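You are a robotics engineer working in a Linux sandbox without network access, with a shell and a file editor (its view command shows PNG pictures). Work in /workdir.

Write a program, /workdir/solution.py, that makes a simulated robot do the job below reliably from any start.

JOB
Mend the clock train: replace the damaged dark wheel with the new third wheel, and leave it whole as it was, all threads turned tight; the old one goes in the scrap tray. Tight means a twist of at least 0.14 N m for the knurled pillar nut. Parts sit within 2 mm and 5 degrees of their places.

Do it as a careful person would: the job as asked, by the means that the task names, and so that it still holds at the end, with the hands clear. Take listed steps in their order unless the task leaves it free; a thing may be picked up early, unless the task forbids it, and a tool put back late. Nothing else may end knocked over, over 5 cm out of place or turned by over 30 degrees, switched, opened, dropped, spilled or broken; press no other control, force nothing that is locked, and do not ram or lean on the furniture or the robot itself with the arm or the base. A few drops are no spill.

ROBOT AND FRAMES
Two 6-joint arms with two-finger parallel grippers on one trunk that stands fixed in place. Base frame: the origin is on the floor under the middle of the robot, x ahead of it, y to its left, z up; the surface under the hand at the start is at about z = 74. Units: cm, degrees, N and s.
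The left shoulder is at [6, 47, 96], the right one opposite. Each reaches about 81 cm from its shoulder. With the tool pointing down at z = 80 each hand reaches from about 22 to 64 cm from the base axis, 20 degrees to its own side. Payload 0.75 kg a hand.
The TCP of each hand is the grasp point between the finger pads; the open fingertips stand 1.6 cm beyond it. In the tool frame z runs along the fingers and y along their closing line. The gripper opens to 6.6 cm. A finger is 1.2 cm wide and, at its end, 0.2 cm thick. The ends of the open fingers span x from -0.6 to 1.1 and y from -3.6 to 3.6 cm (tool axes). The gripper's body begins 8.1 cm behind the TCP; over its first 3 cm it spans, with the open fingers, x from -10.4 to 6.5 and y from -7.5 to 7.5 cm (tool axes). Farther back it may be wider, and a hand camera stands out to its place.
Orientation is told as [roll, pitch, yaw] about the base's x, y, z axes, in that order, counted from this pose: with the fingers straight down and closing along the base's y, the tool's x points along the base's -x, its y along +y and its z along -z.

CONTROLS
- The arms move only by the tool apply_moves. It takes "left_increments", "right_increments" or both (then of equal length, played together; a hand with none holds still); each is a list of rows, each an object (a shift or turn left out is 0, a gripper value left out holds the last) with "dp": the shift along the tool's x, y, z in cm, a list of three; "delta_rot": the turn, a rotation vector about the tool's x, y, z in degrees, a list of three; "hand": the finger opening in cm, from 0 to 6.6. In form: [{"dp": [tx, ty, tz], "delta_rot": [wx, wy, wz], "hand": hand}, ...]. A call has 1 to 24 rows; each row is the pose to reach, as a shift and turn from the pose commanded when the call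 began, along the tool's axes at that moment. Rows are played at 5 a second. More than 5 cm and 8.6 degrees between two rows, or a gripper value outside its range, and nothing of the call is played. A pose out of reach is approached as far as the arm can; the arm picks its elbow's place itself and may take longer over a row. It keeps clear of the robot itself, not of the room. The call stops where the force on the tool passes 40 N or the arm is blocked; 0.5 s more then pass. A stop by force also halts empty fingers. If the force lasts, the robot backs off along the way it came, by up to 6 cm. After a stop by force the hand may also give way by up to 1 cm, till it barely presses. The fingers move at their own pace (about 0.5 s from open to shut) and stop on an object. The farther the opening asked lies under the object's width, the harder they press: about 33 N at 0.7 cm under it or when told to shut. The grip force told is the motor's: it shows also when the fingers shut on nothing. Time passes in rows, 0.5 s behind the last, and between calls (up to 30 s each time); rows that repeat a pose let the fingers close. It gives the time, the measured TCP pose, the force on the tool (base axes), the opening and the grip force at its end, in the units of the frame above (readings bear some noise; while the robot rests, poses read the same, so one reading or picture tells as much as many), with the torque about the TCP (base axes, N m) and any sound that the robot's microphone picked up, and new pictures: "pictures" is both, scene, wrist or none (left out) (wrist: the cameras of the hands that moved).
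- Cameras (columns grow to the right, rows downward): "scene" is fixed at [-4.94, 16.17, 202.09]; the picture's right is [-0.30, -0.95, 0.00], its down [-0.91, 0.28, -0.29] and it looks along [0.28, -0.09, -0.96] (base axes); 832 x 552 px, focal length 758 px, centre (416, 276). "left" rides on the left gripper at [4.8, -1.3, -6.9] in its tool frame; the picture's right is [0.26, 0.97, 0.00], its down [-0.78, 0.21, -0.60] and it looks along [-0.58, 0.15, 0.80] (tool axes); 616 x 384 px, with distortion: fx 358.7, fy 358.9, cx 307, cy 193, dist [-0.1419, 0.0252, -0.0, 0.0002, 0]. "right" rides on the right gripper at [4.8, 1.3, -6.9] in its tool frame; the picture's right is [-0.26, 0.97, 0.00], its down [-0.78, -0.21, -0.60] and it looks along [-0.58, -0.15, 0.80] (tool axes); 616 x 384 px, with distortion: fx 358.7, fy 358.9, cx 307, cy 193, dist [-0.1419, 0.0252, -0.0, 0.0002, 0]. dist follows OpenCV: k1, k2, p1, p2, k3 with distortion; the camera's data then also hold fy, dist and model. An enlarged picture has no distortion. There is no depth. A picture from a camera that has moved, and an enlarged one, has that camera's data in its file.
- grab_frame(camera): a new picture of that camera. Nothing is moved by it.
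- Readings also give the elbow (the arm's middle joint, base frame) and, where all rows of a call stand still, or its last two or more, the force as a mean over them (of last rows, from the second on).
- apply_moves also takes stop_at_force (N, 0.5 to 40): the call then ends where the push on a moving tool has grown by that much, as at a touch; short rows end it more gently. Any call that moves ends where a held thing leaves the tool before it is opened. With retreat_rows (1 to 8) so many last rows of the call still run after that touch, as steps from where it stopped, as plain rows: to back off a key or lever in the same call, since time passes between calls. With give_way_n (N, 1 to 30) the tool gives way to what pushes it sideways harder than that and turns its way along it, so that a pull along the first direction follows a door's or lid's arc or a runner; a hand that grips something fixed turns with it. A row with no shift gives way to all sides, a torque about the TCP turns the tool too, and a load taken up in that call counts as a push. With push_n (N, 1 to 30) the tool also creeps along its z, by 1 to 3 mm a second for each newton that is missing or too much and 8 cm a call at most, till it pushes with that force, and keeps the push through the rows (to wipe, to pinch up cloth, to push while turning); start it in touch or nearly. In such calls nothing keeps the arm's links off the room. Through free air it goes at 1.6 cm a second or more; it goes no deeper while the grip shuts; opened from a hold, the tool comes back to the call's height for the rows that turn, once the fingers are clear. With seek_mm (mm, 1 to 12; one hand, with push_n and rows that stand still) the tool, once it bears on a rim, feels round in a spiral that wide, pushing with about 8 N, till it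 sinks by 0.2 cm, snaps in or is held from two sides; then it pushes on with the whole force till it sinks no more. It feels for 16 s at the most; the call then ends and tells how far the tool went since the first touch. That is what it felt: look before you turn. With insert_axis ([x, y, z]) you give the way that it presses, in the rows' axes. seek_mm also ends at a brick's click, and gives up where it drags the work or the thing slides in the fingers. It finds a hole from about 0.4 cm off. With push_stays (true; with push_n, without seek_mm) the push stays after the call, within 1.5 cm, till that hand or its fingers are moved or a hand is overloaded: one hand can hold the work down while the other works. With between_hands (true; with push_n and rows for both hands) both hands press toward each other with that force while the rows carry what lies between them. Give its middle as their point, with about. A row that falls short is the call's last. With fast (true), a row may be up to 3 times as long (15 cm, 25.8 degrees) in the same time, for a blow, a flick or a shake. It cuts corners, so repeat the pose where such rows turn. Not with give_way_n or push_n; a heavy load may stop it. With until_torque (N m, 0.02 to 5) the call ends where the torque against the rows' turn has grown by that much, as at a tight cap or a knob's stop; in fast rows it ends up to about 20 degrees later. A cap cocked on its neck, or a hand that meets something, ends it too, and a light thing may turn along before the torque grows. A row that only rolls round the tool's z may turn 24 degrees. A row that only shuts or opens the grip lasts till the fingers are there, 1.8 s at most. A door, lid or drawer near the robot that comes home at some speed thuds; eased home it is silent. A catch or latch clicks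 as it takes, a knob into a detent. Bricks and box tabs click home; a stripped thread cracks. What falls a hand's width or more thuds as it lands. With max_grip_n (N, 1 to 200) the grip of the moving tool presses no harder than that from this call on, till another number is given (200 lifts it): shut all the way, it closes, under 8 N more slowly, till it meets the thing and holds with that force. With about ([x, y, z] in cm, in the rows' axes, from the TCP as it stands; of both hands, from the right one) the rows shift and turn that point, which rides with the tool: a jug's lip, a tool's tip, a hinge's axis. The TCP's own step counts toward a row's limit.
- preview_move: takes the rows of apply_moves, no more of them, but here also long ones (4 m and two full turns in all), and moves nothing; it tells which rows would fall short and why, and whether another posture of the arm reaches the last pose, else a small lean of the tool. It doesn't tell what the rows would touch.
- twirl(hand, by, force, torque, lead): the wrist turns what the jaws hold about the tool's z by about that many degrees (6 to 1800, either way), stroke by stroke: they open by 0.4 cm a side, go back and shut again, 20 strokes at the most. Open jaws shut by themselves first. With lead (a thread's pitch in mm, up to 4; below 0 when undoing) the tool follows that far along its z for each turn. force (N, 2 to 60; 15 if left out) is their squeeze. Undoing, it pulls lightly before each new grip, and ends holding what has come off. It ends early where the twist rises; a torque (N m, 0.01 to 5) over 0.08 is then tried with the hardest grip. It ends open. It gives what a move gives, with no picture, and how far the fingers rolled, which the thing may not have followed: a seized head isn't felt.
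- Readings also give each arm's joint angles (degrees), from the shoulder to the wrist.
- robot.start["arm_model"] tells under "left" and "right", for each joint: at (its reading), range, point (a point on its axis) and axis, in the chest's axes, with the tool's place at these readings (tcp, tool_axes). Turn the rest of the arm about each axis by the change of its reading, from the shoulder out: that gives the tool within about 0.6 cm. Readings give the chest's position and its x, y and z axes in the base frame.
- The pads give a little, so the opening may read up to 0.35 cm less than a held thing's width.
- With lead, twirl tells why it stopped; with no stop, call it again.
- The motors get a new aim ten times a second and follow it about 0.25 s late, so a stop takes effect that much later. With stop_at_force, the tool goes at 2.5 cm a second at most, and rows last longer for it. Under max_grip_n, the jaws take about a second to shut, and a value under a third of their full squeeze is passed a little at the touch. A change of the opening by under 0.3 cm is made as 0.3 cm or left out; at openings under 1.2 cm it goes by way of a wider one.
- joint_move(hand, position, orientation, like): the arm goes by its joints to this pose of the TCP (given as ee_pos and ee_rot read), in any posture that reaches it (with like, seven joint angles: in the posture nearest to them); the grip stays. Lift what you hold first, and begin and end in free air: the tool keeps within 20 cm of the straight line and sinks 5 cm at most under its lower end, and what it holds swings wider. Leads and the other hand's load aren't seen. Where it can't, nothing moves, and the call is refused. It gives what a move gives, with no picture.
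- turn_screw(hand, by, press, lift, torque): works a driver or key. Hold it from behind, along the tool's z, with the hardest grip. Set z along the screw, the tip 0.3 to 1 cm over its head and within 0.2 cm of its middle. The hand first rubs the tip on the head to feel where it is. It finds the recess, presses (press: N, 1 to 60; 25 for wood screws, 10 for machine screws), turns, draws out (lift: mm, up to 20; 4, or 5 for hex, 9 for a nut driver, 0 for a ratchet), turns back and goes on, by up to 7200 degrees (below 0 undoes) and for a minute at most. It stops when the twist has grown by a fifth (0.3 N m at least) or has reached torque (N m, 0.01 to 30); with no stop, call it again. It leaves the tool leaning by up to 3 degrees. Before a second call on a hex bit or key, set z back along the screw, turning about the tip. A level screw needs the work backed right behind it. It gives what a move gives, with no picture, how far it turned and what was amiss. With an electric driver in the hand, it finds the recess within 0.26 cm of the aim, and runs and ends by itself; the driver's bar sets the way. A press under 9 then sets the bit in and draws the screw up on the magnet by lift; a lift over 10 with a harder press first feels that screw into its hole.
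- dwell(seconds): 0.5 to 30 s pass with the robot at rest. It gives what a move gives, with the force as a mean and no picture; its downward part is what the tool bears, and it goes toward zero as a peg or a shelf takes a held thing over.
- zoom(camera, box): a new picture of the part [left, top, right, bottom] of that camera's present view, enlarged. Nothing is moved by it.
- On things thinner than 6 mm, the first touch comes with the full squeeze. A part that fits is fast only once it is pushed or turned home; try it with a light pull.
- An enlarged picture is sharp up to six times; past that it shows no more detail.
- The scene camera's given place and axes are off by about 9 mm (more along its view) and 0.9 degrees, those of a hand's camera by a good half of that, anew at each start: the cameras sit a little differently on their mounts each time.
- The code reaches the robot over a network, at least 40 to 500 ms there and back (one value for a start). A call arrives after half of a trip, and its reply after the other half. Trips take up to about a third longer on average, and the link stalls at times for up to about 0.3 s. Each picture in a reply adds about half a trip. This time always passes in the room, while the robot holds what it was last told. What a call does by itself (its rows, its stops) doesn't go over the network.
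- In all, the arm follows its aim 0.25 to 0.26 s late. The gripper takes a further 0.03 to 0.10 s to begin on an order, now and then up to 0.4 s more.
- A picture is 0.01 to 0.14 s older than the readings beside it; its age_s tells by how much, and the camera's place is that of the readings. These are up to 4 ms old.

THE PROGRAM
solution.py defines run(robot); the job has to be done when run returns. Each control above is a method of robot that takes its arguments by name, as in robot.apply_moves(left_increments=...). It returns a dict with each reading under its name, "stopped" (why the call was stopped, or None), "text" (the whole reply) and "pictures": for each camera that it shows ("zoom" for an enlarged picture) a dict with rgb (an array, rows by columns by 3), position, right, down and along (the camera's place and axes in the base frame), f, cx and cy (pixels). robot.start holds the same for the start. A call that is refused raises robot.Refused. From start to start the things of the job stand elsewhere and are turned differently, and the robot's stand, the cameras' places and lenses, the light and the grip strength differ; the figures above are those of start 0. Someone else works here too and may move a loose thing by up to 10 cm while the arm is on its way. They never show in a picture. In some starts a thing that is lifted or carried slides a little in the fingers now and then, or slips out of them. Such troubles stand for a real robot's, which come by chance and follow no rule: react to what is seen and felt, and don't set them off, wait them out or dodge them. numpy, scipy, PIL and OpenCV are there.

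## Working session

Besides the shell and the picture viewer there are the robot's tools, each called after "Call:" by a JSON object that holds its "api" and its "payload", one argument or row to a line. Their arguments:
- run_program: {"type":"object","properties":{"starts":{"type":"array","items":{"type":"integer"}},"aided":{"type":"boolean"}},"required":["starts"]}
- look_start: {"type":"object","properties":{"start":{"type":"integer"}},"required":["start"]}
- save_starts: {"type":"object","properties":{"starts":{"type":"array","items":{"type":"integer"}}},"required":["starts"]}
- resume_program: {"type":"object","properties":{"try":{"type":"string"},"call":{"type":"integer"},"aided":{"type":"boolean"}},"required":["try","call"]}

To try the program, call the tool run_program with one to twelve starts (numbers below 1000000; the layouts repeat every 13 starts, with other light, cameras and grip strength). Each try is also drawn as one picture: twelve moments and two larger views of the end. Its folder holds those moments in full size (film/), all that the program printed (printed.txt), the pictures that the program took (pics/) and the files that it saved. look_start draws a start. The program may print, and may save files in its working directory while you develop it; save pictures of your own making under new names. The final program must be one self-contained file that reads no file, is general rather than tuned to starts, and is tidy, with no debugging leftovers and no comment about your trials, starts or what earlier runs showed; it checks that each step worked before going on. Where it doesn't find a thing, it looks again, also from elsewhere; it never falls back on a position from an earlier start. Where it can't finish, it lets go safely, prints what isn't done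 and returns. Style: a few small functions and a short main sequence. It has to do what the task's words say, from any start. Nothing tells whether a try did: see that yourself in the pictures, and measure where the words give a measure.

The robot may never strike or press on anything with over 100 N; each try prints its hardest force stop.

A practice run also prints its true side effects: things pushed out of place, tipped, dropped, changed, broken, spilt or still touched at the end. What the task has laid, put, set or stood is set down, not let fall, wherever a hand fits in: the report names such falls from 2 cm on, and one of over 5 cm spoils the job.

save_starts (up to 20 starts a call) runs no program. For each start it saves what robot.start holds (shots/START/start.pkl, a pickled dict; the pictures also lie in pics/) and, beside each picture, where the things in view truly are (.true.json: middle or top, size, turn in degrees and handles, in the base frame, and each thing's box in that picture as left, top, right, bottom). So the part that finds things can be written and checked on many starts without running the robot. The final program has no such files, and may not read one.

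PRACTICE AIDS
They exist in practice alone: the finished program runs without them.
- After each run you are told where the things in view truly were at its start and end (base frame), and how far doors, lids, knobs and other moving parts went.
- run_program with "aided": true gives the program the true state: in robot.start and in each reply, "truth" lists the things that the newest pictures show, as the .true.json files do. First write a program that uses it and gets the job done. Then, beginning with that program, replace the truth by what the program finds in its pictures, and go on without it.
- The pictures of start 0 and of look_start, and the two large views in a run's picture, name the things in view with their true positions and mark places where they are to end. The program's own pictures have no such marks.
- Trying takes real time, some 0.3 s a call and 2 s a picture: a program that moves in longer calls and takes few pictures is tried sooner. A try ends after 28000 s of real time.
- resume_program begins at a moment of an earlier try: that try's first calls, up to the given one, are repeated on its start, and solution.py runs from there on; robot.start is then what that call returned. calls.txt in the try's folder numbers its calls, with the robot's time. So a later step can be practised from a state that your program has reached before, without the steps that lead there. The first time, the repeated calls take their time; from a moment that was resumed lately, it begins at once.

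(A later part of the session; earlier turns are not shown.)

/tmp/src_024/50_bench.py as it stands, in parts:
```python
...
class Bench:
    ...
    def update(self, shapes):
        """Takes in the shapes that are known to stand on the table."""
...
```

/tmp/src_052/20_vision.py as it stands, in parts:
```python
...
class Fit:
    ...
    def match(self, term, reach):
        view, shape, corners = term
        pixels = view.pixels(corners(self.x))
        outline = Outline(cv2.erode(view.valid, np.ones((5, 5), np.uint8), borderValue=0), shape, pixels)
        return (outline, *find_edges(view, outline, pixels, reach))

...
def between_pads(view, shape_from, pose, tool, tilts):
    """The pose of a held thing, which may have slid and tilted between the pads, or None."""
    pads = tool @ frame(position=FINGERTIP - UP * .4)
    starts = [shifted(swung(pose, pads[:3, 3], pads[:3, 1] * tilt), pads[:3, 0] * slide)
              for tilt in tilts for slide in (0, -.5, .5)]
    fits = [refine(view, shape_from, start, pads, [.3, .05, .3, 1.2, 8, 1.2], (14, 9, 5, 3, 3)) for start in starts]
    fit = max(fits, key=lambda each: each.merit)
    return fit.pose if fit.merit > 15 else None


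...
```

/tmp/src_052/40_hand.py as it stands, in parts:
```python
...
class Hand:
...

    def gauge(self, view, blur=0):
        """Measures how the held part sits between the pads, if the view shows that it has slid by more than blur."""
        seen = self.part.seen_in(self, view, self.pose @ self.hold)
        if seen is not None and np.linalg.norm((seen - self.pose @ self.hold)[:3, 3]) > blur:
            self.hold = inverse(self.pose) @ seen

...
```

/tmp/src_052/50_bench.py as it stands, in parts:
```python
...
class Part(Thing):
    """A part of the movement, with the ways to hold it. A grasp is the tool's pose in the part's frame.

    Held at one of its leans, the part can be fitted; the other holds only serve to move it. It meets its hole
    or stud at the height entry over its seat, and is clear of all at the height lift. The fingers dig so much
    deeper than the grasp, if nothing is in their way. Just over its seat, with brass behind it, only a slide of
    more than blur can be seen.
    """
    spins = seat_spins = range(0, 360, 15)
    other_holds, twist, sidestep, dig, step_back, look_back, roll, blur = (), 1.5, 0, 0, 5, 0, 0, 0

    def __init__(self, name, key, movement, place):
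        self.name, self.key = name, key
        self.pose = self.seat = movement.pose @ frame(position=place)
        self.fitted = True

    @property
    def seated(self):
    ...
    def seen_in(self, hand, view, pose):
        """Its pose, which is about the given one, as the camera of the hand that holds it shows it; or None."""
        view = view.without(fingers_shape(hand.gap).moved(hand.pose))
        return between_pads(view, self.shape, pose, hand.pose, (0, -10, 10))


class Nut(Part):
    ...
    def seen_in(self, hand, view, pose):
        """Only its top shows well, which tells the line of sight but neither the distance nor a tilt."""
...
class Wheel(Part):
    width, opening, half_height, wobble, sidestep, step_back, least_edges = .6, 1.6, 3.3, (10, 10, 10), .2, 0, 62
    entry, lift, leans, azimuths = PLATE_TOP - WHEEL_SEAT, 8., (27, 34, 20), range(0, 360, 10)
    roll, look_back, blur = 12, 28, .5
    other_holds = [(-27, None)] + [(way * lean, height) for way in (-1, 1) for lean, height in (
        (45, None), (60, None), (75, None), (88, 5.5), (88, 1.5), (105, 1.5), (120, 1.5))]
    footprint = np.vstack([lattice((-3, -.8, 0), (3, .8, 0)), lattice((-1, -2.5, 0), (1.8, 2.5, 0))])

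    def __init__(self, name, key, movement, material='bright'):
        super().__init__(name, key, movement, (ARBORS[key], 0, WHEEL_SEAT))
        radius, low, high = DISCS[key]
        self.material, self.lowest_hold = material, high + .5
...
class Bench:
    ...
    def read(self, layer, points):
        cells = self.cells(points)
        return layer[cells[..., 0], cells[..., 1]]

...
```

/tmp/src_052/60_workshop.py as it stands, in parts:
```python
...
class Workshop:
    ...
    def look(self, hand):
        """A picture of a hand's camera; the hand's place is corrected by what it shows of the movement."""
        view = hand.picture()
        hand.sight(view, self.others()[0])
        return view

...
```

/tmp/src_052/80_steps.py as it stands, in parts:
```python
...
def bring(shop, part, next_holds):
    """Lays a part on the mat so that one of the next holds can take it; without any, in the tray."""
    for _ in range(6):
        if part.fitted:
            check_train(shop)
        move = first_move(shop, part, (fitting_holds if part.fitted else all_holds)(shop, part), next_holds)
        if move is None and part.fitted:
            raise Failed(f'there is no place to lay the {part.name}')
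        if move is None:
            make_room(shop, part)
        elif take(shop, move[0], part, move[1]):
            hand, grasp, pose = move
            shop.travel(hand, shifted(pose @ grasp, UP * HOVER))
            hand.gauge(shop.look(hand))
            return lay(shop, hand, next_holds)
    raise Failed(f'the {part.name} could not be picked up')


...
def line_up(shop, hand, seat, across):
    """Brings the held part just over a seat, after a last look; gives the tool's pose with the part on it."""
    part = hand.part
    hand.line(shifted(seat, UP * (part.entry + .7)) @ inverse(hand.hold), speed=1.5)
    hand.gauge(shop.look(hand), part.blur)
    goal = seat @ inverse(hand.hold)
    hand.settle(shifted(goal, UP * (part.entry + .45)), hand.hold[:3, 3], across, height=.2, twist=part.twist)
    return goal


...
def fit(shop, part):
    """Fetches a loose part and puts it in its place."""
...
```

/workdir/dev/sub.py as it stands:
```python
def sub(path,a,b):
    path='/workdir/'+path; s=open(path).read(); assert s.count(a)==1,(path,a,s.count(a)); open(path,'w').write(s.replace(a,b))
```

```bash
cd /workdir; for s in 159 163 161; do grep -m1 -B5 -A4 "tighten" runs/052_start$s/log.txt | grep -v "settle" | cut -c1-200; echo; done; ls runs | grep "^017"; sed -n 1,60p runs/017_start*/printed.txt | cut -c1-170
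```

```text
   >> stopped in row 12 (right hand): the torque grew by the amount asked
   stay [-0.01 -0.    0.01] dt 1.0 F [-1.7 -0.3 -2.6]
   stroke t 734.4 undone -1.23 J3 80 [ 0.11 -0.05 -0.1 ] [-0.14 -0.03 -0.46] F [-1.7 -0.3 -2.6] Tz 0.01 2.09 13.2 0.09>0.03
   stroke t 744.5 undone -1.34 J3 79 [-0.14 -0.02 -0.13] [-0.16 -0.01 -0.16] F [ 0.4 -0.6 -1.2] Tz 0.17 2.07 23.9 0.02>0.01
   tighten False 0.22 T [ 0.07 -0.03  0.17] axial 0.17 (45.1, -16.4, 82.7, -149.0, 0) (45.1, -16.4, 82.7, -151.0, 0)
   >> stopped in row 6 (right hand): the torque grew by the amount asked
   stay [ 0.01 -0.    0.01] dt 1.0 F [ 1.1 -0.2  0.5]
   stroke t 754.2 undone -1.58 J3 80 [-0.03 -0.16 -0.04] [ 0.13  0.04 -0.32] F [ 1.1 -0.2  0.5] Tz -0.01 2.07 13.5 -0.07>-0.04

   >> stopped in row 5 (right hand): the torque grew by the amount asked
   stay [ 0.   -0.01  0.  ] dt 0.8 F [ 0.5 -0.1  0.4]
   stroke t 678.3 undone -0.84 J3 93 [ 0.01 -0.06 -0.07] [-0.21  0.02 -0.23] F [ 0.5 -0.1  0.4] Tz 0.01 2.09 12.1 -0.06>-0.02
   stroke t 687.7 undone -0.95 J3 93 [-0.05 -0.16  0.18] [-0.21  0.01  0.21] F [-1.  -0.3 -0.5] Tz 0.17 2.07 20.5 -0.02>-0.01
   tighten False 0.19 T [-0.09  0.11  0.17] axial 0.17 (41.6, -19.9, 82.7, -62.0, 0) (41.6, -19.9, 82.7, -65.0, 0)
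   >> stopped in row 2 (right hand): the torque grew by the amount asked
   stay [-0.   -0.01 -0.01] dt 0.9 F [1.1 0.2 0.9]
   stroke t 693.1 undone -0.96 J3 93 [ 0.06 -0.05 -0.06] [-0.09 -0.   -0.09] F [1.1 0.2 0.9] Tz 0.01 2.11 12.8 0.03>0.00

   stroke t 607.5 undone -0.03 J3 92 [ 0.07 -0.04 -0.05] [ 0.08  0.03 -0.1 ] F [-1.  -0.5  0.1] Tz -0.01 2.07 18.2 -0.06>-0.03
   >> stopped in row 8 (right hand): the torque grew by the amount asked
   stay [-0.    0.    0.01] dt 0.8 F [ 0.1 -1.1 -2. ]
   stroke t 614.1 undone -0.07 J3 92 [ 0.12 -0.05 -0.11] [ 0.1   0.04 -0.13] F [ 0.1 -1.1 -2. ] Tz 0.01 2.04 33.2 -0.07>-0.04
   tighten True 0.24 T [0.07 0.11 0.01] axial 0.01 (38.5, -14.7, 82.7, 21.0, 0) (38.5, -14.7, 82.7, 19.0, 0)
CHECKPOINT fit1 call 357 t 618.1
== fit first pillar nut t 618.1 05:47
  sight k73 l t 628.7 True [ 0.02  0.06  0.03  0.1   0.08 -0.  ] sup 0.91 n 74 sd [0.07 0.09 0.1 ]
  spot k74 first pillar nut True [47.89 10.87 75.31] az -0 tilt 0 sup 0.94 n 61 cpu 0.1

017_start7
  sight k1 r t 33.6 True [ 0.18 -0.12 -0.02  0.17  0.06 -0.19] sup 0.85 n 350 sd [0.03 0.04 0.03]
lean 0 (np.float64(10.261164600046357), np.float64(330.26116460004636)) 164.96448086041286 (-135.0, 82.7)
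start (-135.0, 82.7)
   step 2 [np.float64(-0.13), np.float64(-0.14), np.float64(-0.12), np.float64(-0.11), np.float64(-0.1), np.float64(-0.09), np.float64(-0.11), np.float64(-0.05)] sq 30.7 
   step 6 [np.float64(-0.05), np.float64(-0.04), np.float64(-0.1), np.float64(-0.12), np.float64(-0.04), np.float64(-0.05), np.float64(-0.09)] sq 30.6 gap 2.08 F [ 0.7  1
gap 2.0 (-78.0, 82.7)
   step -7 [np.float64(0.07), np.float64(0.09), np.float64(0.08), np.float64(0.06)] sq 4.8 gap 2.16 F [-3.4 -1.4  0. ] T [-0.04 -0.04  0.06] spin 170.3 -189.2 (-106.0, 82
   step -7 [np.float64(0.01), np.float64(0.06), np.float64(0.14), np.float64(0.09)] sq 8.2 gap 2.16 F [-3.5 -3.5  0.1] T [ 0.   -0.02  0.09] spin 142.3 -217.5 (-128.0, 82
   step -7 [np.float64(0.1), np.float64(0.1), np.float64(0.14)] sq 7.0 gap 2.11 F [ 2.2  0.1 -1.6] T [ 0.03 -0.01  0.14] spin 121.3 -238.5 (-132.0, 82.7)
gap 1.9 (-132.0, 82.7)
   step -7 [np.float64(0.11), np.float64(0.07), np.float64(0.19), np.float64(0.18)] sq 11.4 gap 2.11 F [2.1 3.  0. ] T [0.02 0.09 0.18] spin 172.3 -187.5 (-137.0, 82.7)
   step -7 [np.float64(0.15), np.float64(0.11), np.float64(0.05), np.float64(0.16)] sq 10.7 gap 2.11 F [ 2.4  2.4 -1.7] T [0.02 0.01 0.16] spin 144.3 -215.3 (-138.0, 82.7
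   step -7 [np.float64(0.12), np.float64(0.1), np.float64(0.12)] sq 11.4 gap 2.11 F [-1.9 -3.2  1.1] T [-0.04  0.02  0.12] spin 123.3 -236.3 (-138.0, 82.7)
gap 1.7 (-138.0, 82.7)
   step -7 [np.float64(0.1), np.float64(0.15), np.float64(0.08), np.float64(0.23)] sq 17.9 gap 2.08 F [ 1.   2.4 -2.4] T [0.06 0.   0.23] spin 172.3 -187.2 (-140.0, 82.7)
   step -7 [np.float64(0.21), np.float64(0.21), np.float64(0.17), np.float64(0.15)] sq 17.7 gap 2.08 F [-2.4 -1.3 -0.7] T [0.07 0.   0.15] spin 144.3 -215.3 (-143.0, 82.7
   step -7 [np.float64(0.27), np.float64(0.17), np.float64(0.17)] sq 18.6 gap 2.11 F [ 1.7 -0.6  2.3] T [ 0.01 -0.02  0.17] spin 123.3 -236.1 (-144.0, 82.7)
gap 0 (-144.0, 82.7)
   step -7 [np.float64(0.36), np.float64(0.32), np.float64(0.19), np.float64(0.14)] sq 30.4 gap 2.08 F [ 0.   0.3 -4.1] T [-0.01 -0.03  0.14] spin 172.3 -187.1 (-149.0, 8
   step -7 [np.float64(0.28), np.float64(0.41), np.float64(0.42), np.float64(0.25)] sq 30.2 gap 2.05 F [-8.4 -4.6  8.8] T [0.15 0.   0.25] spin 144.3 -215.0 (-151.0, 82.7
   step -7 [np.float64(0.34), np.float64(0.21), np.float64(0.06)] sq 30.0 gap 1.86 F [-11.3  -5.5   8.1] T [ 0.15 -0.03  0.06] spin 123.3 -236.3 (-151.0, 82.7)
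  sight k2 r t 132.6 False [-0.02  0.03  0.01  0.02  0.    0.05] sup 0.82 n 27 sd [0.11 0.11 0.15]
lean 23 (np.float64(112.87778485176992), np.float64(232.87778485176992)) 180.20824254312893 (-135.0, 82.7)
start (-135.0, 82.7)
   step 2 [np.float64(-0.16), np.float64(-0.13), np.float64(-0.13), np.float64(-0.08), np.float64(-0.12), np.float64(-0.1), np.float64(-0.1), np.float64(-0.05)] sq 30.0 g
   step 6 [np.float64(-0.02), np.float64(-0.06), np.float64(-0.07), np.float64(-0.03), np.float64(-0.06), np.float64(-0.05), np.float64(-0.05)] sq 29.0 gap 2.05 F [-5.1 -
gap 2.0 (-81.0, 82.7)
   step -7 [np.float64(0.06), np.float64(0.04), np.float64(0.03), np.float64(0.1)] sq 6.4 gap 2.11 F [ 5.8  4.8 -3.2] T [0.05 0.04 0.1 ] spin 172.9 -187.1 (-110.0, 82.7)
   step -7 [np.float64(0.06), np.float64(0.05), np.float64(0.11), np.float64(0.12)] sq 7.2 gap 2.13 F [-4.9 -5.4 -0.3] T [ 0.04 -0.01  0.12] spin 144.9 -214.9 (-133.0, 82
   step -7 [np.float64(0.13), np.float64(0.1), np.float64(0.06)] sq 6.1 gap 2.13 F [-5.4 -6.5  1.4] T [0.05 0.02 0.06] spin 123.9 -235.6 (-133.0, 82.7)
gap 1.9 (-133.0, 82.7)
   step -7 [np.float64(0.09), np.float64(0.05), np.float64(0.14), np.float64(0.22)] sq 10.8 gap 2.11 F [5.1 3.4 0. ] T [0.03 0.02 0.22] spin 174.9 -184.6 (-138.0, 82.7)
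   step -7 [np.float64(0.12), np.float64(0.12), np.float64(0.08), np.float64(0.04)] sq 11.0 gap 2.08 F [-3.6 -4.1  1. ] T [ 0.14 -0.01  0.04] spin 146.9 -213.1 (-139.0, 8
   step -7 [np.float64(0.13), np.float64(0.12), np.float64(0.12)] sq 12.1 gap 2.13 F [-5.7 -6.1  1.3] T [0.03 0.01 0.12] spin 125.9 -233.8 (-140.0, 82.7)
gap 1.7 (-140.0, 82.7)
   step -7 [np.float64(0.32), np.float64(0.3), np.float64(0.24), np.float64(0.02)] sq 18.0 gap 2.08 F [-6.4 -5.2  9.2] T [-0.08  0.14  0.02] spin 174.9 -184.9 (-147.0, 82
   step -7 [np.float64(0.08), np.float64(0.21), np.float64(0.14), np.float64(0.13)] sq 18.7 gap 2.11 F [-5.1 -5.   1. ] T [ 0.03 -0.01  0.13] spin 146.9 -212.6 (-147.0, 8
   step -7 [np.float64(0.18), np.float64(0.26), np.float64(0.23)] sq 19.0 gap 2.11 F [-4.4 -6.5  1. ] T [-0.01 -0.01  0.23] spin 125.9 -233.7 (-147.0, 82.7)
gap 0 (-147.0, 82.7)
   step -7 [np.float64(0.16), np.float64(0.41), np.float64(0.45), np.float64(0.46)] sq 30.2 gap 2.05 F [-7.7 -8.4 11.1] T [0.13 0.25 0.46] spin 174.9 -184.3 (-156.0, 82.7
   step -7 [np.float64(0.34), np.float64(0.4), np.float64(0.13), np.float64(0.24)] sq 30.0 gap 2.05 F [-13.4 -11.9   6.4] T [-0.02  0.06  0.24] spin 146.9 -212.4 (-156.0,
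   step -7 [np.float64(0.19), np.float64(0.29), np.float64(0.0)] sq 29.6 gap 1.94 F [-14.8 -11.4   6.5] T [-0.02  0.03  0.  ] spin 125.9 -233.5 (-157.0, 82.7)
```

```bash
cd /workdir; sed -n 1,24p runs/052_start161/log.txt | cut -c1-160; echo; sed -n '/== fit train/,/== fit second/p' runs/052_start165/log.txt | cut -c1-160 | head -20; sed -n '/== fit escape/,/== fit train/p' runs/052_start156/log.txt | grep -v settle | cut -c1-180
```

```text
  spot k1 movement True [37.3  -6.28 75.19] az 90 tilt 1 sup 0.77 n 598 cpu 0.7
  spot k2 scrap tray True [ 34.4 -27.2  73.6] az 90 tilt 2 sup 0.84 n 162 cpu 0.1
  mount left True [-0.06 -0.53 -0.55  0.37 -0.14 -0.14] sup 0.98
  sight k3 l t 11.4 True [-1.28  0.09  0.02 -0.55  1.9   6.54] sup 0.73 n 350 sd [0.07 0.1  0.08]
  mount right True [-0.59  0.    0.56 -0.07 -0.19 -0.36] sup 0.95
  sight k4 r t 20.4 True [-1.38 -0.63  0.14 -0.81  2.12 -2.92] sup 0.82 n 374 sd [0.07 0.08 0.04]
  spot k5 new wheel False [ 27.39 -28.64  75.65] az -103 tilt 56 sup 0.22 n 27 cpu 0.7
  spot k6 new wheel False [63.57 -0.97 76.1 ] az 157 tilt 128 sup 0.47 n 61 cpu 0.9
  spot k7 new wheel False [30.72 12.18 75.81] az -93 tilt 61 sup 0.19 n 24 cpu 0.8
  spot k8 new wheel False [71.51 12.31 75.91] az 7 tilt 58 sup 0.25 n 35 cpu 0.7
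  spot k9 new wheel False [63.61 -0.99 76.05] az 158 tilt 128 sup 0.44 n 59 cpu 0.9
  spot k10 new wheel False [58.69 36.49 75.6 ] az 8 tilt 58 sup 0.22 n 33 cpu 0.8
  spot k11 new wheel False [ 55.1  -13.    75.72] az -12 tilt 57 sup 0.23 n 29 cpu 0.7
  spot k12 new wheel False [ 27.44 -26.98  75.93] az 103 tilt 64 sup 0.25 n 27 cpu 0.7
  spot k13 new wheel False [ 51.68 -27.34  75.8 ] az -15 tilt 59 sup 0.19 n 17 cpu 0.7
  spot k14 new wheel False [ 27.43 -26.9   75.98] az 100 tilt 68 sup 0.24 n 27 cpu 0.7
  spot k15 new wheel False [31.88  3.46 75.83] az -100 tilt 60 sup 0.21 n 15 cpu 0.6
  spot k16 new wheel True [32.63 23.17 75.68] az 29 tilt 60 sup 0.84 n 92 cpu 0.7
== take_out first pillar nut t 71.7 05:28
  rest l spare 1.25 [48.  11.  74.7] tool tilt 0 slack 5.0 cpu 0.1
  sight k17 l t 78.2 True [ 0.05 -0.07 -0.06  0.01  0.05 -0.11] sup 0.88 n 232 sd [0.08 0.08 0.05]
  settle True [-0.02 -0.02 -0.05] [-0.03 -0.03 -0.05] dt 0.0
   stroke t 84.0 undone 0.22 J3 57 [ 0.06 -0.02  0.19] [-0.    0.01  0.17] F [ 1.3 -1.1  4.8] Tz -0.08 2.04 33.3 -0.05>-0.01
   stroke t 85.9 undone 0.46 J3 59 [-0.    0.01  0.17] [-0.08  0.02  0.19] F [ 1.  -3.5  3.4] Tz -0.1 2.04 32.9 -0.05>-0.01

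== fit train bridge t 509.1 05:43
  stands escape wheel 0.5 0.90
  stands new wheel 0.5 0.88
  stands centre wheel 0.5 0.90
  sight k52 r t 518.0 True [ 0.05 -0.01  0.14 -0.08 -0.58 -0.21] sup 0.80 n 64 sd [0.13 0.13 0.1 ]
  spot k53 train bridge False [41.38  0.5  74.23] az 44 tilt 1 sup 0.59 n 188 cpu 0.5
  sight k54 r t 521.3 True [-0.02 -0.06  0.03 -0.41  0.46  0.5 ] sup 0.93 n 167 sd [0.1  0.09 0.09]
  spot k55 train bridge False [41.1   0.3  74.68] az 45 tilt 0 sup 0.68 n 196 cpu 0.4
  sight k56 r t 524.8 True [ 0.01  0.02 -0.05  0.02  0.07 -0.02] sup 0.92 n 148 sd [0.12 0.09 0.1 ]
  spot k57 train bridge False [40.77 -0.22 73.95] az -135 tilt 0 sup 0.53 n 169 cpu 0.5
  sight k58 r t 527.5 True [ 0.02  0.    0.04  0.02 -0.15 -0.02] sup 0.72 n 84 sd [0.13 0.13 0.1 ]
  spot k59 train bridge False [41.25  0.45 74.46] az 45 tilt 1 sup 0.49 n 149 cpu 0.5
  spot k60 train bridge True [42.91  2.07 74.1 ] az -136 tilt 0 sup 0.85 n 271 cpu 0.5
  sight k61 r t 540.6 True [-0.02 -0.02 -0.05  0.11 -0.03 -0.15] sup 0.76 n 24 sd [0.11 0.08 0.1 ]
  spot k62 train bridge True [42.87  2.02 74.33] az -136 tilt 1 sup 0.81 n 200 cpu 0.4
  settle True [-0.04  0.03 -0.05] [-0.17 -0.39 -0.04] dt 0.8
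  sight k63 r t 549.8 True [-0.01 -0.01  0.   -0.06  0.02 -0.  ] sup 0.67 n 35 sd [0.1  0.07 0.09]
  gauge True [ 0.03  0.   -0.1   0.05 -0.36 -0.07] at [0.49 0.   1.54] sup 0.92 n 62 tilt 1.9 err(tool) [-0.15 -0.07  0.09] tilt 1
CHECKPOINT held2 call 299 t 549.8
  sight k64 r t 553.1 True [ 0.07 -0.01 -0.09 -0.02 -0.03  0.01] sup 0.99 n 162 sd [0.12 0.12 0.03]
== fit escape wheel t 453.5 05:41
  stands new wheel 0.5 0.85
  stands centre wheel 0.5 0.88
  sight k50 l t 468.9 False [ 0.01  0.04 -0.03  0.11 -0.02  0.04] sup 0.00 n 0 sd [0.17 0.17 0.16]
  spot k51 escape wheel True [46.76 27.35 74.93] az 79 tilt 72 sup 0.87 n 149 cpu 0.8
  sight k52 l t 477.3 False [ 0.  0. -0.  0. -0.  0.] sup 0.00 n 0 sd [0.17 0.17 0.16]
  gauge True [-0.05  0.13  0.21 -1.09  0.24  0.65] at [3.2  0.13 6.15] sup 0.79 n 118 tilt 71.9 err(tool) [ 0.13 -0.04 -0.  ] tilt 70
CHECKPOINT held3 call 266 t 477.3
  sight k53 l t 483.0 True [-0.09 -0.   -0.09 -0.15  0.52  0.02] sup 0.91 n 233 sd [0.08 0.12 0.08]
  sight k54 l t 485.5 False [ 0.06  0.01  0.06  0.1  -0.41 -0.03] sup 0.00 n 0 sd [0.16 0.16 0.16]
  gauge True [-0.04 -0.01  0.28 -0.02 -0.92  0.23] at [3.16 0.13 6.44] sup 0.34 n 51 tilt 1.1 err(tool) [ 0.01 -0.07 -0.38] tilt 3
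  sight k55 l t 489.2 False [ 0.    0.    0.01  0.01 -0.03 -0.  ] sup 1.00 n 6 sd [0.12 0.1  0.12]
  gauge False [0. 0. 0. 0. 0. 0.] at [3.16 0.13 6.44] sup 0.34 n 49 tilt 0.5 err(tool) [-0.01 -0.07 -0.32] tilt 2
 PECK k56 aim [0. 0. 0.] is [0.08 0.18 0.32] rise 0.32 err(tool) [ 0.04 -0.12 -0.36] tilt 3
  sight k57 l t 499.3 False [ 0.  0.  0.  0. -0. -0.] sup 1.00 n 13 sd [0.12 0.09 0.12]
  gauge False [0. 0. 0. 0. 0. 0.] at [3.16 0.13 6.44] sup 0.32 n 45 tilt 0.3 err(tool) [-0.06 -0.14 -0.32] tilt 3
 PECK k58 aim [ 0.04  0.22 -0.28] is [0.19 0.24 0.31] rise 0.60 err(tool) [-0.06 -0.09 -0.31] tilt 4
  sight k59 l t 506.3 False [ 0.  0.  0.  0. -0. -0.] sup 1.00 n 11 sd [0.12 0.09 0.12]
  gauge False [0. 0. 0. 0. 0. 0.] at [3.16 0.13 6.44] sup 0.31 n 43 tilt 0.3 err(tool) [-0.02 -0.18 -0.32] tilt 3
 PECK k60 aim [ 0.07  0.33 -0.28] is [0.11 0.41 0.29] rise 0.57 err(tool) [-0.03 -0.17 -0.35] tilt 4
  sight k61 l t 514.2 False [ 0.  0.  0.  0. -0. -0.] sup 1.00 n 10 sd [0.12 0.09 0.12]
  gauge False [0. 0. 0. 0. 0. 0.] at [3.16 0.13 6.44] sup 0.30 n 43 tilt 0.4 err(tool) [-0.05 -0.14 -0.28] tilt 4
 PECK k62 aim [ 0.01  0.1  -0.28] is [0.19 0.24 0.34] rise 0.62 err(tool) [ 0.01 -0.11 -0.32] tilt 2
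  sight k63 l t 525.6 False [ 0.  0.  0.  0. -0. -0.] sup 1.00 n 12 sd [0.12 0.09 0.12]
  gauge False [0. 0. 0. 0. 0. 0.] at [3.16 0.13 6.44] sup 0.33 n 47 tilt 0.3 err(tool) [-0.01 -0.1  -0.36] tilt 2
 PECK k64 aim [-0.07  0.25 -0.28] is [-0.06  0.27 -0.28] rise 0.01 err(tool) [ 0.07 -0.05 -0.38] tilt 2
CHECKPOINT fit3 call 326 t 538.2
== fit train bridge t 538.2 05:44
```

```bash
cd /workdir; cat > /tmp/a.py <<'E'
import glob,re,numpy as np
np.set_printoptions(precision=2,suppress=True,linewidth=200)
A=[]
for f in sorted(glob.glob('/workdir/runs/0[45][012369]_start*/log.txt')):
    step=None
    for l in open(f):
        if l.startswith('=='): step=l.split()[1:3]
        m=re.match(r'  gauge (\w+) \[(.*?)\] .* sup (\S+) n (\d+)',l)
        if m and step and step[1]=='train': A.append((float(m[3]),int(m[4])))
A=np.array(A); print(len(A)); print(A[np.argsort(A[:,0])][:25].T)
E
python3 /tmp/a.py
```

```text
331
[[ 0.    0.    0.    0.    0.    0.    0.    0.25  0.28  0.3   0.3   0.31  0.31  0.32  0.32  0.32  0.35  0.36  0.39  0.39  0.4   0.4   0.41  0.41  0.41]
 [ 0.    0.    0.    0.    0.    0.    0.   15.   16.   18.   20.   18.   19.   18.   21.   19.   22.   22.   23.   22.   22.   27.   24.   27.   24.  ]]
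```

```bash
cd /workdir; cat > /tmp/e.py <<'E'
exec(open('dev/sub.py').read())
B='src/50_bench.py'
sub(B,''' if nothing is in their way. Just over its seat, with brass behind it, only a slide of
    more than blur can be seen.
''',''' if nothing is in their way.
''')
sub(B,'look_back, roll, blur = (), 1.5, 0, 0, 5, 0, 0, 0','look_back, roll = (), 1.5, 0, 0, 5, 0, 0')
sub(B,'roll, look_back, blur = 12, 28, .5','roll, look_back = 12, 28')
H='src/40_hand.py'
sub(H,'''    def gauge(self, view, blur=0):
        """Measures how the held part sits between the pads, if the view shows that it has slid by more than blur."""
        seen = self.part.seen_in(self, view, self.pose @ self.hold)
        if seen is not None and np.linalg.norm((seen - self.pose @ self.hold)[:3, 3]) > blur:
''','''    def gauge(self, view):
        """Measures how the held part sits between the pads, if a view shows it well enough."""
        seen = self.part.seen_in(self, view, self.pose @ self.hold)
        if seen is not None:
''')
sub('src/80_steps.py','hand.gauge(shop.look(hand), part.blur)','hand.gauge(shop.look(hand))')
V='src/20_vision.py'
sub(V,'''tilted between the pads, or None."""''','''tilted between the pads, or None.

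    With brass behind it, little of its outline shows, and that only tells of a large slide.
    """''')
sub(V,'''    return fit.pose if fit.merit > 15 else None''','''    telling = fit.support > .5 or np.linalg.norm((fit.pose - pose)[:3, 3]) > .5
    return fit.pose if fit.merit > 15 and telling else None''')
E
python3 /tmp/e.py; cat src/10_geom.py; cat dev/build.py; python3 -c "import pyflakes" ; python3 -c "import pycodestyle"
```

```text
"""Mends the clock train: changes the damaged third wheel for the new one.

Units are cm, degrees and N. Poses are 4 x 4 matrices. The hands find their true place by fitting the
outlines of the movement, of their own fingers and of the part that they hold to their camera's picture.
"""
import contextlib
import copy
import functools

import cv2
import numpy as np
from scipy.optimize import least_squares
from scipy.spatial.transform import Rotation

UP = np.array([0., 0., 1.])
TOOL_DOWN = np.diag([-1., 1., -1.])


class Failed(Exception):
    """A step did not work."""


class Lost(Failed):
    """A part left the fingers."""


# ---------------------------------------------------------------- geometry

def frame(rotation=np.eye(3), position=(0, 0, 0)):
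    pose = np.eye(4)
    pose[:3, :3], pose[:3, 3] = rotation, position
    return pose


def turn(vector):
    return Rotation.from_rotvec(vector, degrees=True).as_matrix()


def turn_of(rotation):
    return Rotation.from_matrix(rotation).as_rotvec(degrees=True)


def inverse(pose):
    return frame(pose[:3, :3].T, -pose[:3, :3].T @ pose[:3, 3])


def carry(pose, points):
    """Where points of a frame are when it has a pose, or each of several."""
    moved = np.asarray(points, float) @ np.swapaxes(pose[..., :3, :3], -1, -2)
    return moved + (pose[:, None, :3, 3] if pose.ndim == 3 else pose[:3, 3])


def unit(vector):
    return np.asarray(vector, float) / np.linalg.norm(vector, axis=-1, keepdims=True)


def heading(degrees):
    return np.array([np.cos(np.radians(degrees)), np.sin(np.radians(degrees)), 0.])


def bearing(vector):
    return np.degrees(np.arctan2(vector[1], vector[0]))


def wrap(degrees):
    return (degrees + 180) % 360 - 180


def angle(a, b):
    return np.degrees(np.arccos(np.clip(unit(a) @ unit(b), -1, 1)))


def shifted(pose, shift):
    return frame(pose[:3, :3], pose[:3, 3] + shift)


def nudged(pose, change):
    """The pose shifted by change[:3] and turned about its own origin by change[3:6]."""
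    return frame(turn(change[3:6]) @ pose[:3, :3], pose[:3, 3] + change[:3])


def swung(pose, point, vector):
    """The pose turned about a point."""
    return frame(turn(vector), point - turn(vector) @ point) @ pose


def difference(goal, pose):
    """The change that nudges the pose to the goal."""
    return np.r_[goal[:3, 3] - pose[:3, 3], turn_of(goal[:3, :3] @ pose[:3, :3].T)]


def spun(degrees, position=(0, 0, 0)):
    return frame(turn(UP * degrees), position)


def tool_pose(position, yaw, lean, point=(0, 0, 0)):
    """A point of the tool is at the position, the closing line is level, and the fingers lean toward the yaw."""
    rotation = turn(UP * yaw) @ turn([0, -lean, 0]) @ TOOL_DOWN
    return frame(rotation, position - rotation @ point)


def yaw_of(pose):
    return bearing(pose[:3, 1]) - 90


def ramp(value, low, high):
    return np.clip((value - low) / (high - low), 0, 1)

import glob,sys
files=sorted(glob.glob('/workdir/src/*.py'))
src=''.join(open(f).read() for f in files)
if __name__=='__main__':
    extra=''.join('\n'+open(f).read() for f in sys.argv[1:])
    open('/workdir/solution.py','w').write(src.rstrip()+'\n'+extra)Traceback (most recent call last):
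  File "<string>", line 1, in <module>
    import pyflakes
ModuleNotFoundError: No module named 'pyflakes'
Traceback (most recent call last):
  File "<string>", line 1, in <module>
    import pycodestyle
ModuleNotFoundError: No module named 'pycodestyle'
```

```bash
cd /workdir; python3 dev/build.py; cat > dev/lint.py <<'E'
import ast,re,collections
s=open('/workdir/solution.py').read(); t=ast.parse(s)
loads=collections.Counter(); stores={}
for n in ast.walk(t):
    if isinstance(n,ast.Name): (loads.update([n.id]) if isinstance(n.ctx,ast.Load) else stores.setdefault(n.id,n.lineno))
    if isinstance(n,ast.Attribute): (loads.update([n.attr]) if isinstance(n.ctx,ast.Load) else stores.setdefault(n.attr,n.lineno))
    if isinstance(n,(ast.FunctionDef,ast.ClassDef)): stores.setdefault(n.name,n.lineno)
    if isinstance(n,ast.alias): stores.setdefault(n.asname or n.name,0)
print('unused',[(k,v) for k,v in stores.items() if not loads[k] and not k.startswith('_')])
for f in ast.walk(t):
    if isinstance(f,ast.FunctionDef):
        used={n.id for n in ast.walk(f) if isinstance(n,ast.Name) and isinstance(n.ctx,ast.Load)}
        un=[a.arg for a in f.args.args if a.arg not in used and a.arg!='self']+[n.id for n in ast.walk(f) if isinstance(n,ast.Name) and isinstance(n.ctx,ast.Store) and n.id not in used and n.id!='_']
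        if un: print('  ',f.name,un)
        if f.end_lineno-f.lineno>22: print('  long',f.name,f.end_lineno-f.lineno)
L=s.split('\n'); print(len(L),'lines; over 120:',[(i+1,len(l)) for i,l in enumerate(L) if len(l)>120])
print([ (i+1) for i in range(len(L)-3) if L[i:i+3]==['','','']], re.findall(r'print\(.*',s))
E
python3 dev/lint.py; for m in mat wood red brass bright dark paper steel arbor black; do echo -n "$m $(grep -c "'\(no \)\?$m'" solution.py) "; done
```

```text
unused [('least_squares', 0), ('torque', 635)]
  long likeness 28
   borne_out ['view']
   shape ['eye', 'up']
   shape ['eye', 'up']
   pad_point ['lean']
   tipping ['grasp']
   blindness ['poses']
   shape ['eye', 'up']
   shape ['up']
2105 lines; over 120: [(368, 122), (423, 129), (461, 121), (504, 124), (735, 122), (1015, 128), (1058, 121), (1116, 121), (1126, 132), (1127, 122), (1128, 124), (1213, 127), (1217, 123), (1304, 124), (1323, 125), (1437, 129), (1466, 121), (1516, 143), (1568, 127), (1612, 123), (1613, 130), (1631, 124), (1789, 133), (2026, 122), (2028, 122), (2029, 126), (2064, 123)]
[] ["print(f'The {nut.name} is turned as far as the pads hold, but its twist is not confirmed.')", "print(f'Trying again: {trouble}.')", 'print(f\'Stopped: {trouble}. Not done: {", ".join(undone) or "park the hand"}.\')']
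mat 3 wood 4 red 4 brass 5 bright 5 dark 2 paper 2 steel 9 arbor 5 black 1 
```

```bash
cd /workdir; grep -n '.\{121,\}' src/*.py; grep -n "torque" src/*.py dev/t_common.py | cut -c1-110
```

```text
src/20_vision.py:260:        patch = view.contrast(outline.materials[solid], step)[way, max(y, 0):y + 2 * span + 1, max(x, 0):x + 2 * span + 1]
src/20_vision.py:315:            for rank, poses in enumerate(guesses) for pose in candidates(view, shape_from, poses, reach)[:4 if rank == 0 else 2]]
src/30_shapes.py:37:GRIPPER_BODY = np.vstack([lattice((-3.5, -7.5, -12), (3.5, 7.5, -8), 2), lattice((-10.4, -2.6, -14), (-4, 2.6, -9.7), 2),
src/30_shapes.py:80:        return Shape(([(None, collar)] + top if up[2] > 0 else top + [(None, collar)]) + [('no steel', circle(.325, hole))])
src/40_hand.py:193:        size = max(np.linalg.norm(steps[:, :3], axis=1).max() / shift, np.linalg.norm(steps[:, 3:], axis=1).max() / swing)
src/50_bench.py:117:        toward, away = sorted((pose, swung(pose, middle, UP * 180)), key=lambda each: each[:3, 2] @ (view.pose[:3, 3] - middle))
src/50_bench.py:160:        return pose if max(view.share(carry(pose, circle(.06, .4, x)), 'bright') for x in ARBORS.values()) < .5 else None
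src/50_bench.py:218:        """How it lies among some points in the room, and how clearly the gleam of its arbor in several views shows that.
src/50_bench.py:228:            lines, (_, aside, up) = ends[:, None] + axes[:, None] * heights[:, None], carry(inverse(self.seat), ends + 3.3 * axes).T
src/50_bench.py:229:            scores = np.mean([view.gleam(lines) @ (2 * steel - 1) * (1 - (axes @ unit(points[0] - view.pose[:3, 3])) ** 2)
src/50_bench.py:230:                              for view in views], 0) * (axes[:, 2] < .94) * (np.abs(aside) < 6.5) * (up < 5.4) / steel.sum()
src/50_bench.py:315:        return joints is not None and joints[2] > bend + 4 * self.spare and joints[4] > 12 and hand.clear_of_trunk(joints, gap)
src/50_bench.py:319:        return self.allows(hand, pose, part.opening) and self.allows(hand, shifted(pose, UP * rise), part.opening, bend=14)
src/60_workshop.py:81:            poses = [swung(hand.home, hand.chain.shoulder, -UP * yaw * np.sign(hand.home[1, 3])) for yaw in (0, 35, 50, 65)]
src/60_workshop.py:100:        return self.scene_view(self.robot.zoom(camera='scene', box=np.r_[middle - half, middle + half].astype(int).tolist()))
src/60_workshop.py:214:        """Takes a hand over a part's place. Leaning over a seat, its camera sees little, so it first looks from farther back."""
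src/70_plan.py:18:    """The first and the last spin of the widest stroke that a hand can give a nut; a stretched arm would be unsteady."""
src/70_plan.py:68:        if efforts[index] < np.inf and relief.workable(hold[1], pose @ grasp, part, part.lift if part.fitted and pose is part.pose else HOVER):
src/70_plan.py:120:        for hold, grasp in grasps(shop.relief(part, 0 if part.fitted else min(spare, .5)), part, part.pose, holds, part.spins):
src/80_steps.py:9:    around = [swung(hover @ frame(position=(ahead, 0, -3)), place, UP * yaw) for ahead, yaw in ((0, 25), (0, -25), (3, 0))]
src/80_steps.py:10:    for pose in [back if relief.allows(hand, back, gap) else hover] + [pose for pose in around if relief.allows(hand, pose, gap)]:
src/80_steps.py:28:    grasp = min((spun(spin) @ grasp for spin in part.spins), key=lambda g: np.abs(difference(part.pose @ g, planned)).sum())
src/80_steps.py:186:        options = (option for spare in SPARES[1:] for option in grasps(shop.relief(part, spare), part, part.pose, holds, part.spins))
src/90_main.py:6:    """The nuts, the bridge, the escape wheel and the damaged wheel in the order in which they come out; the new wheel."""
src/90_main.py:8:    shop.parts = [Nut(f'{end} pillar nut', x, movement, (x, 0, NUT_SEAT)) for end, x in zip(('first', 'second'), PILLARS)]
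src/90_main.py:9:    shop.parts += [Bridge('train bridge', 'bridge', movement, (0, 0, BRIDGE_SEAT)), Wheel('escape wheel', 'escape', movement),
src/90_main.py:44:    """Looks for a part that has gone astray, and first for what it may have hit. If it lies nowhere, it is on its seat."""
src/40_hand.py:93:        self.force, self.torque = np.array(value['wrist_force']), np.array(value['ft_torque'
src/80_steps.py:380:            free = self.stroke(self.ends[0], self.EASY_GRIP, until_torque=.1)
src/80_steps.py:387:        return not self.stroke(self.spin - 40, pace=2.5, until_torque=twist) and self.grip
dev/t_common.py:72:    print(tag, 't', h.robot.last['time'], carry(h.pose, P) - (0 if G is None else carry(G, 
dev/t_common.py:84:    finally: print('   stroke t', h.robot.last['time'], 'undone %.2f J3 %.0f' % (s.nut.undo
dev/t_common.py:98:    b = near(); r = f(s, twist); print('   tighten', r, '%.2f' % twist, 'T', s.hand.torque,
dev/t_common.py:168:        rec.update(aim1=h.aim, q1=h.joints, p1=h.pose, F1=h.force, T1=h.torque, stopped=h.
```

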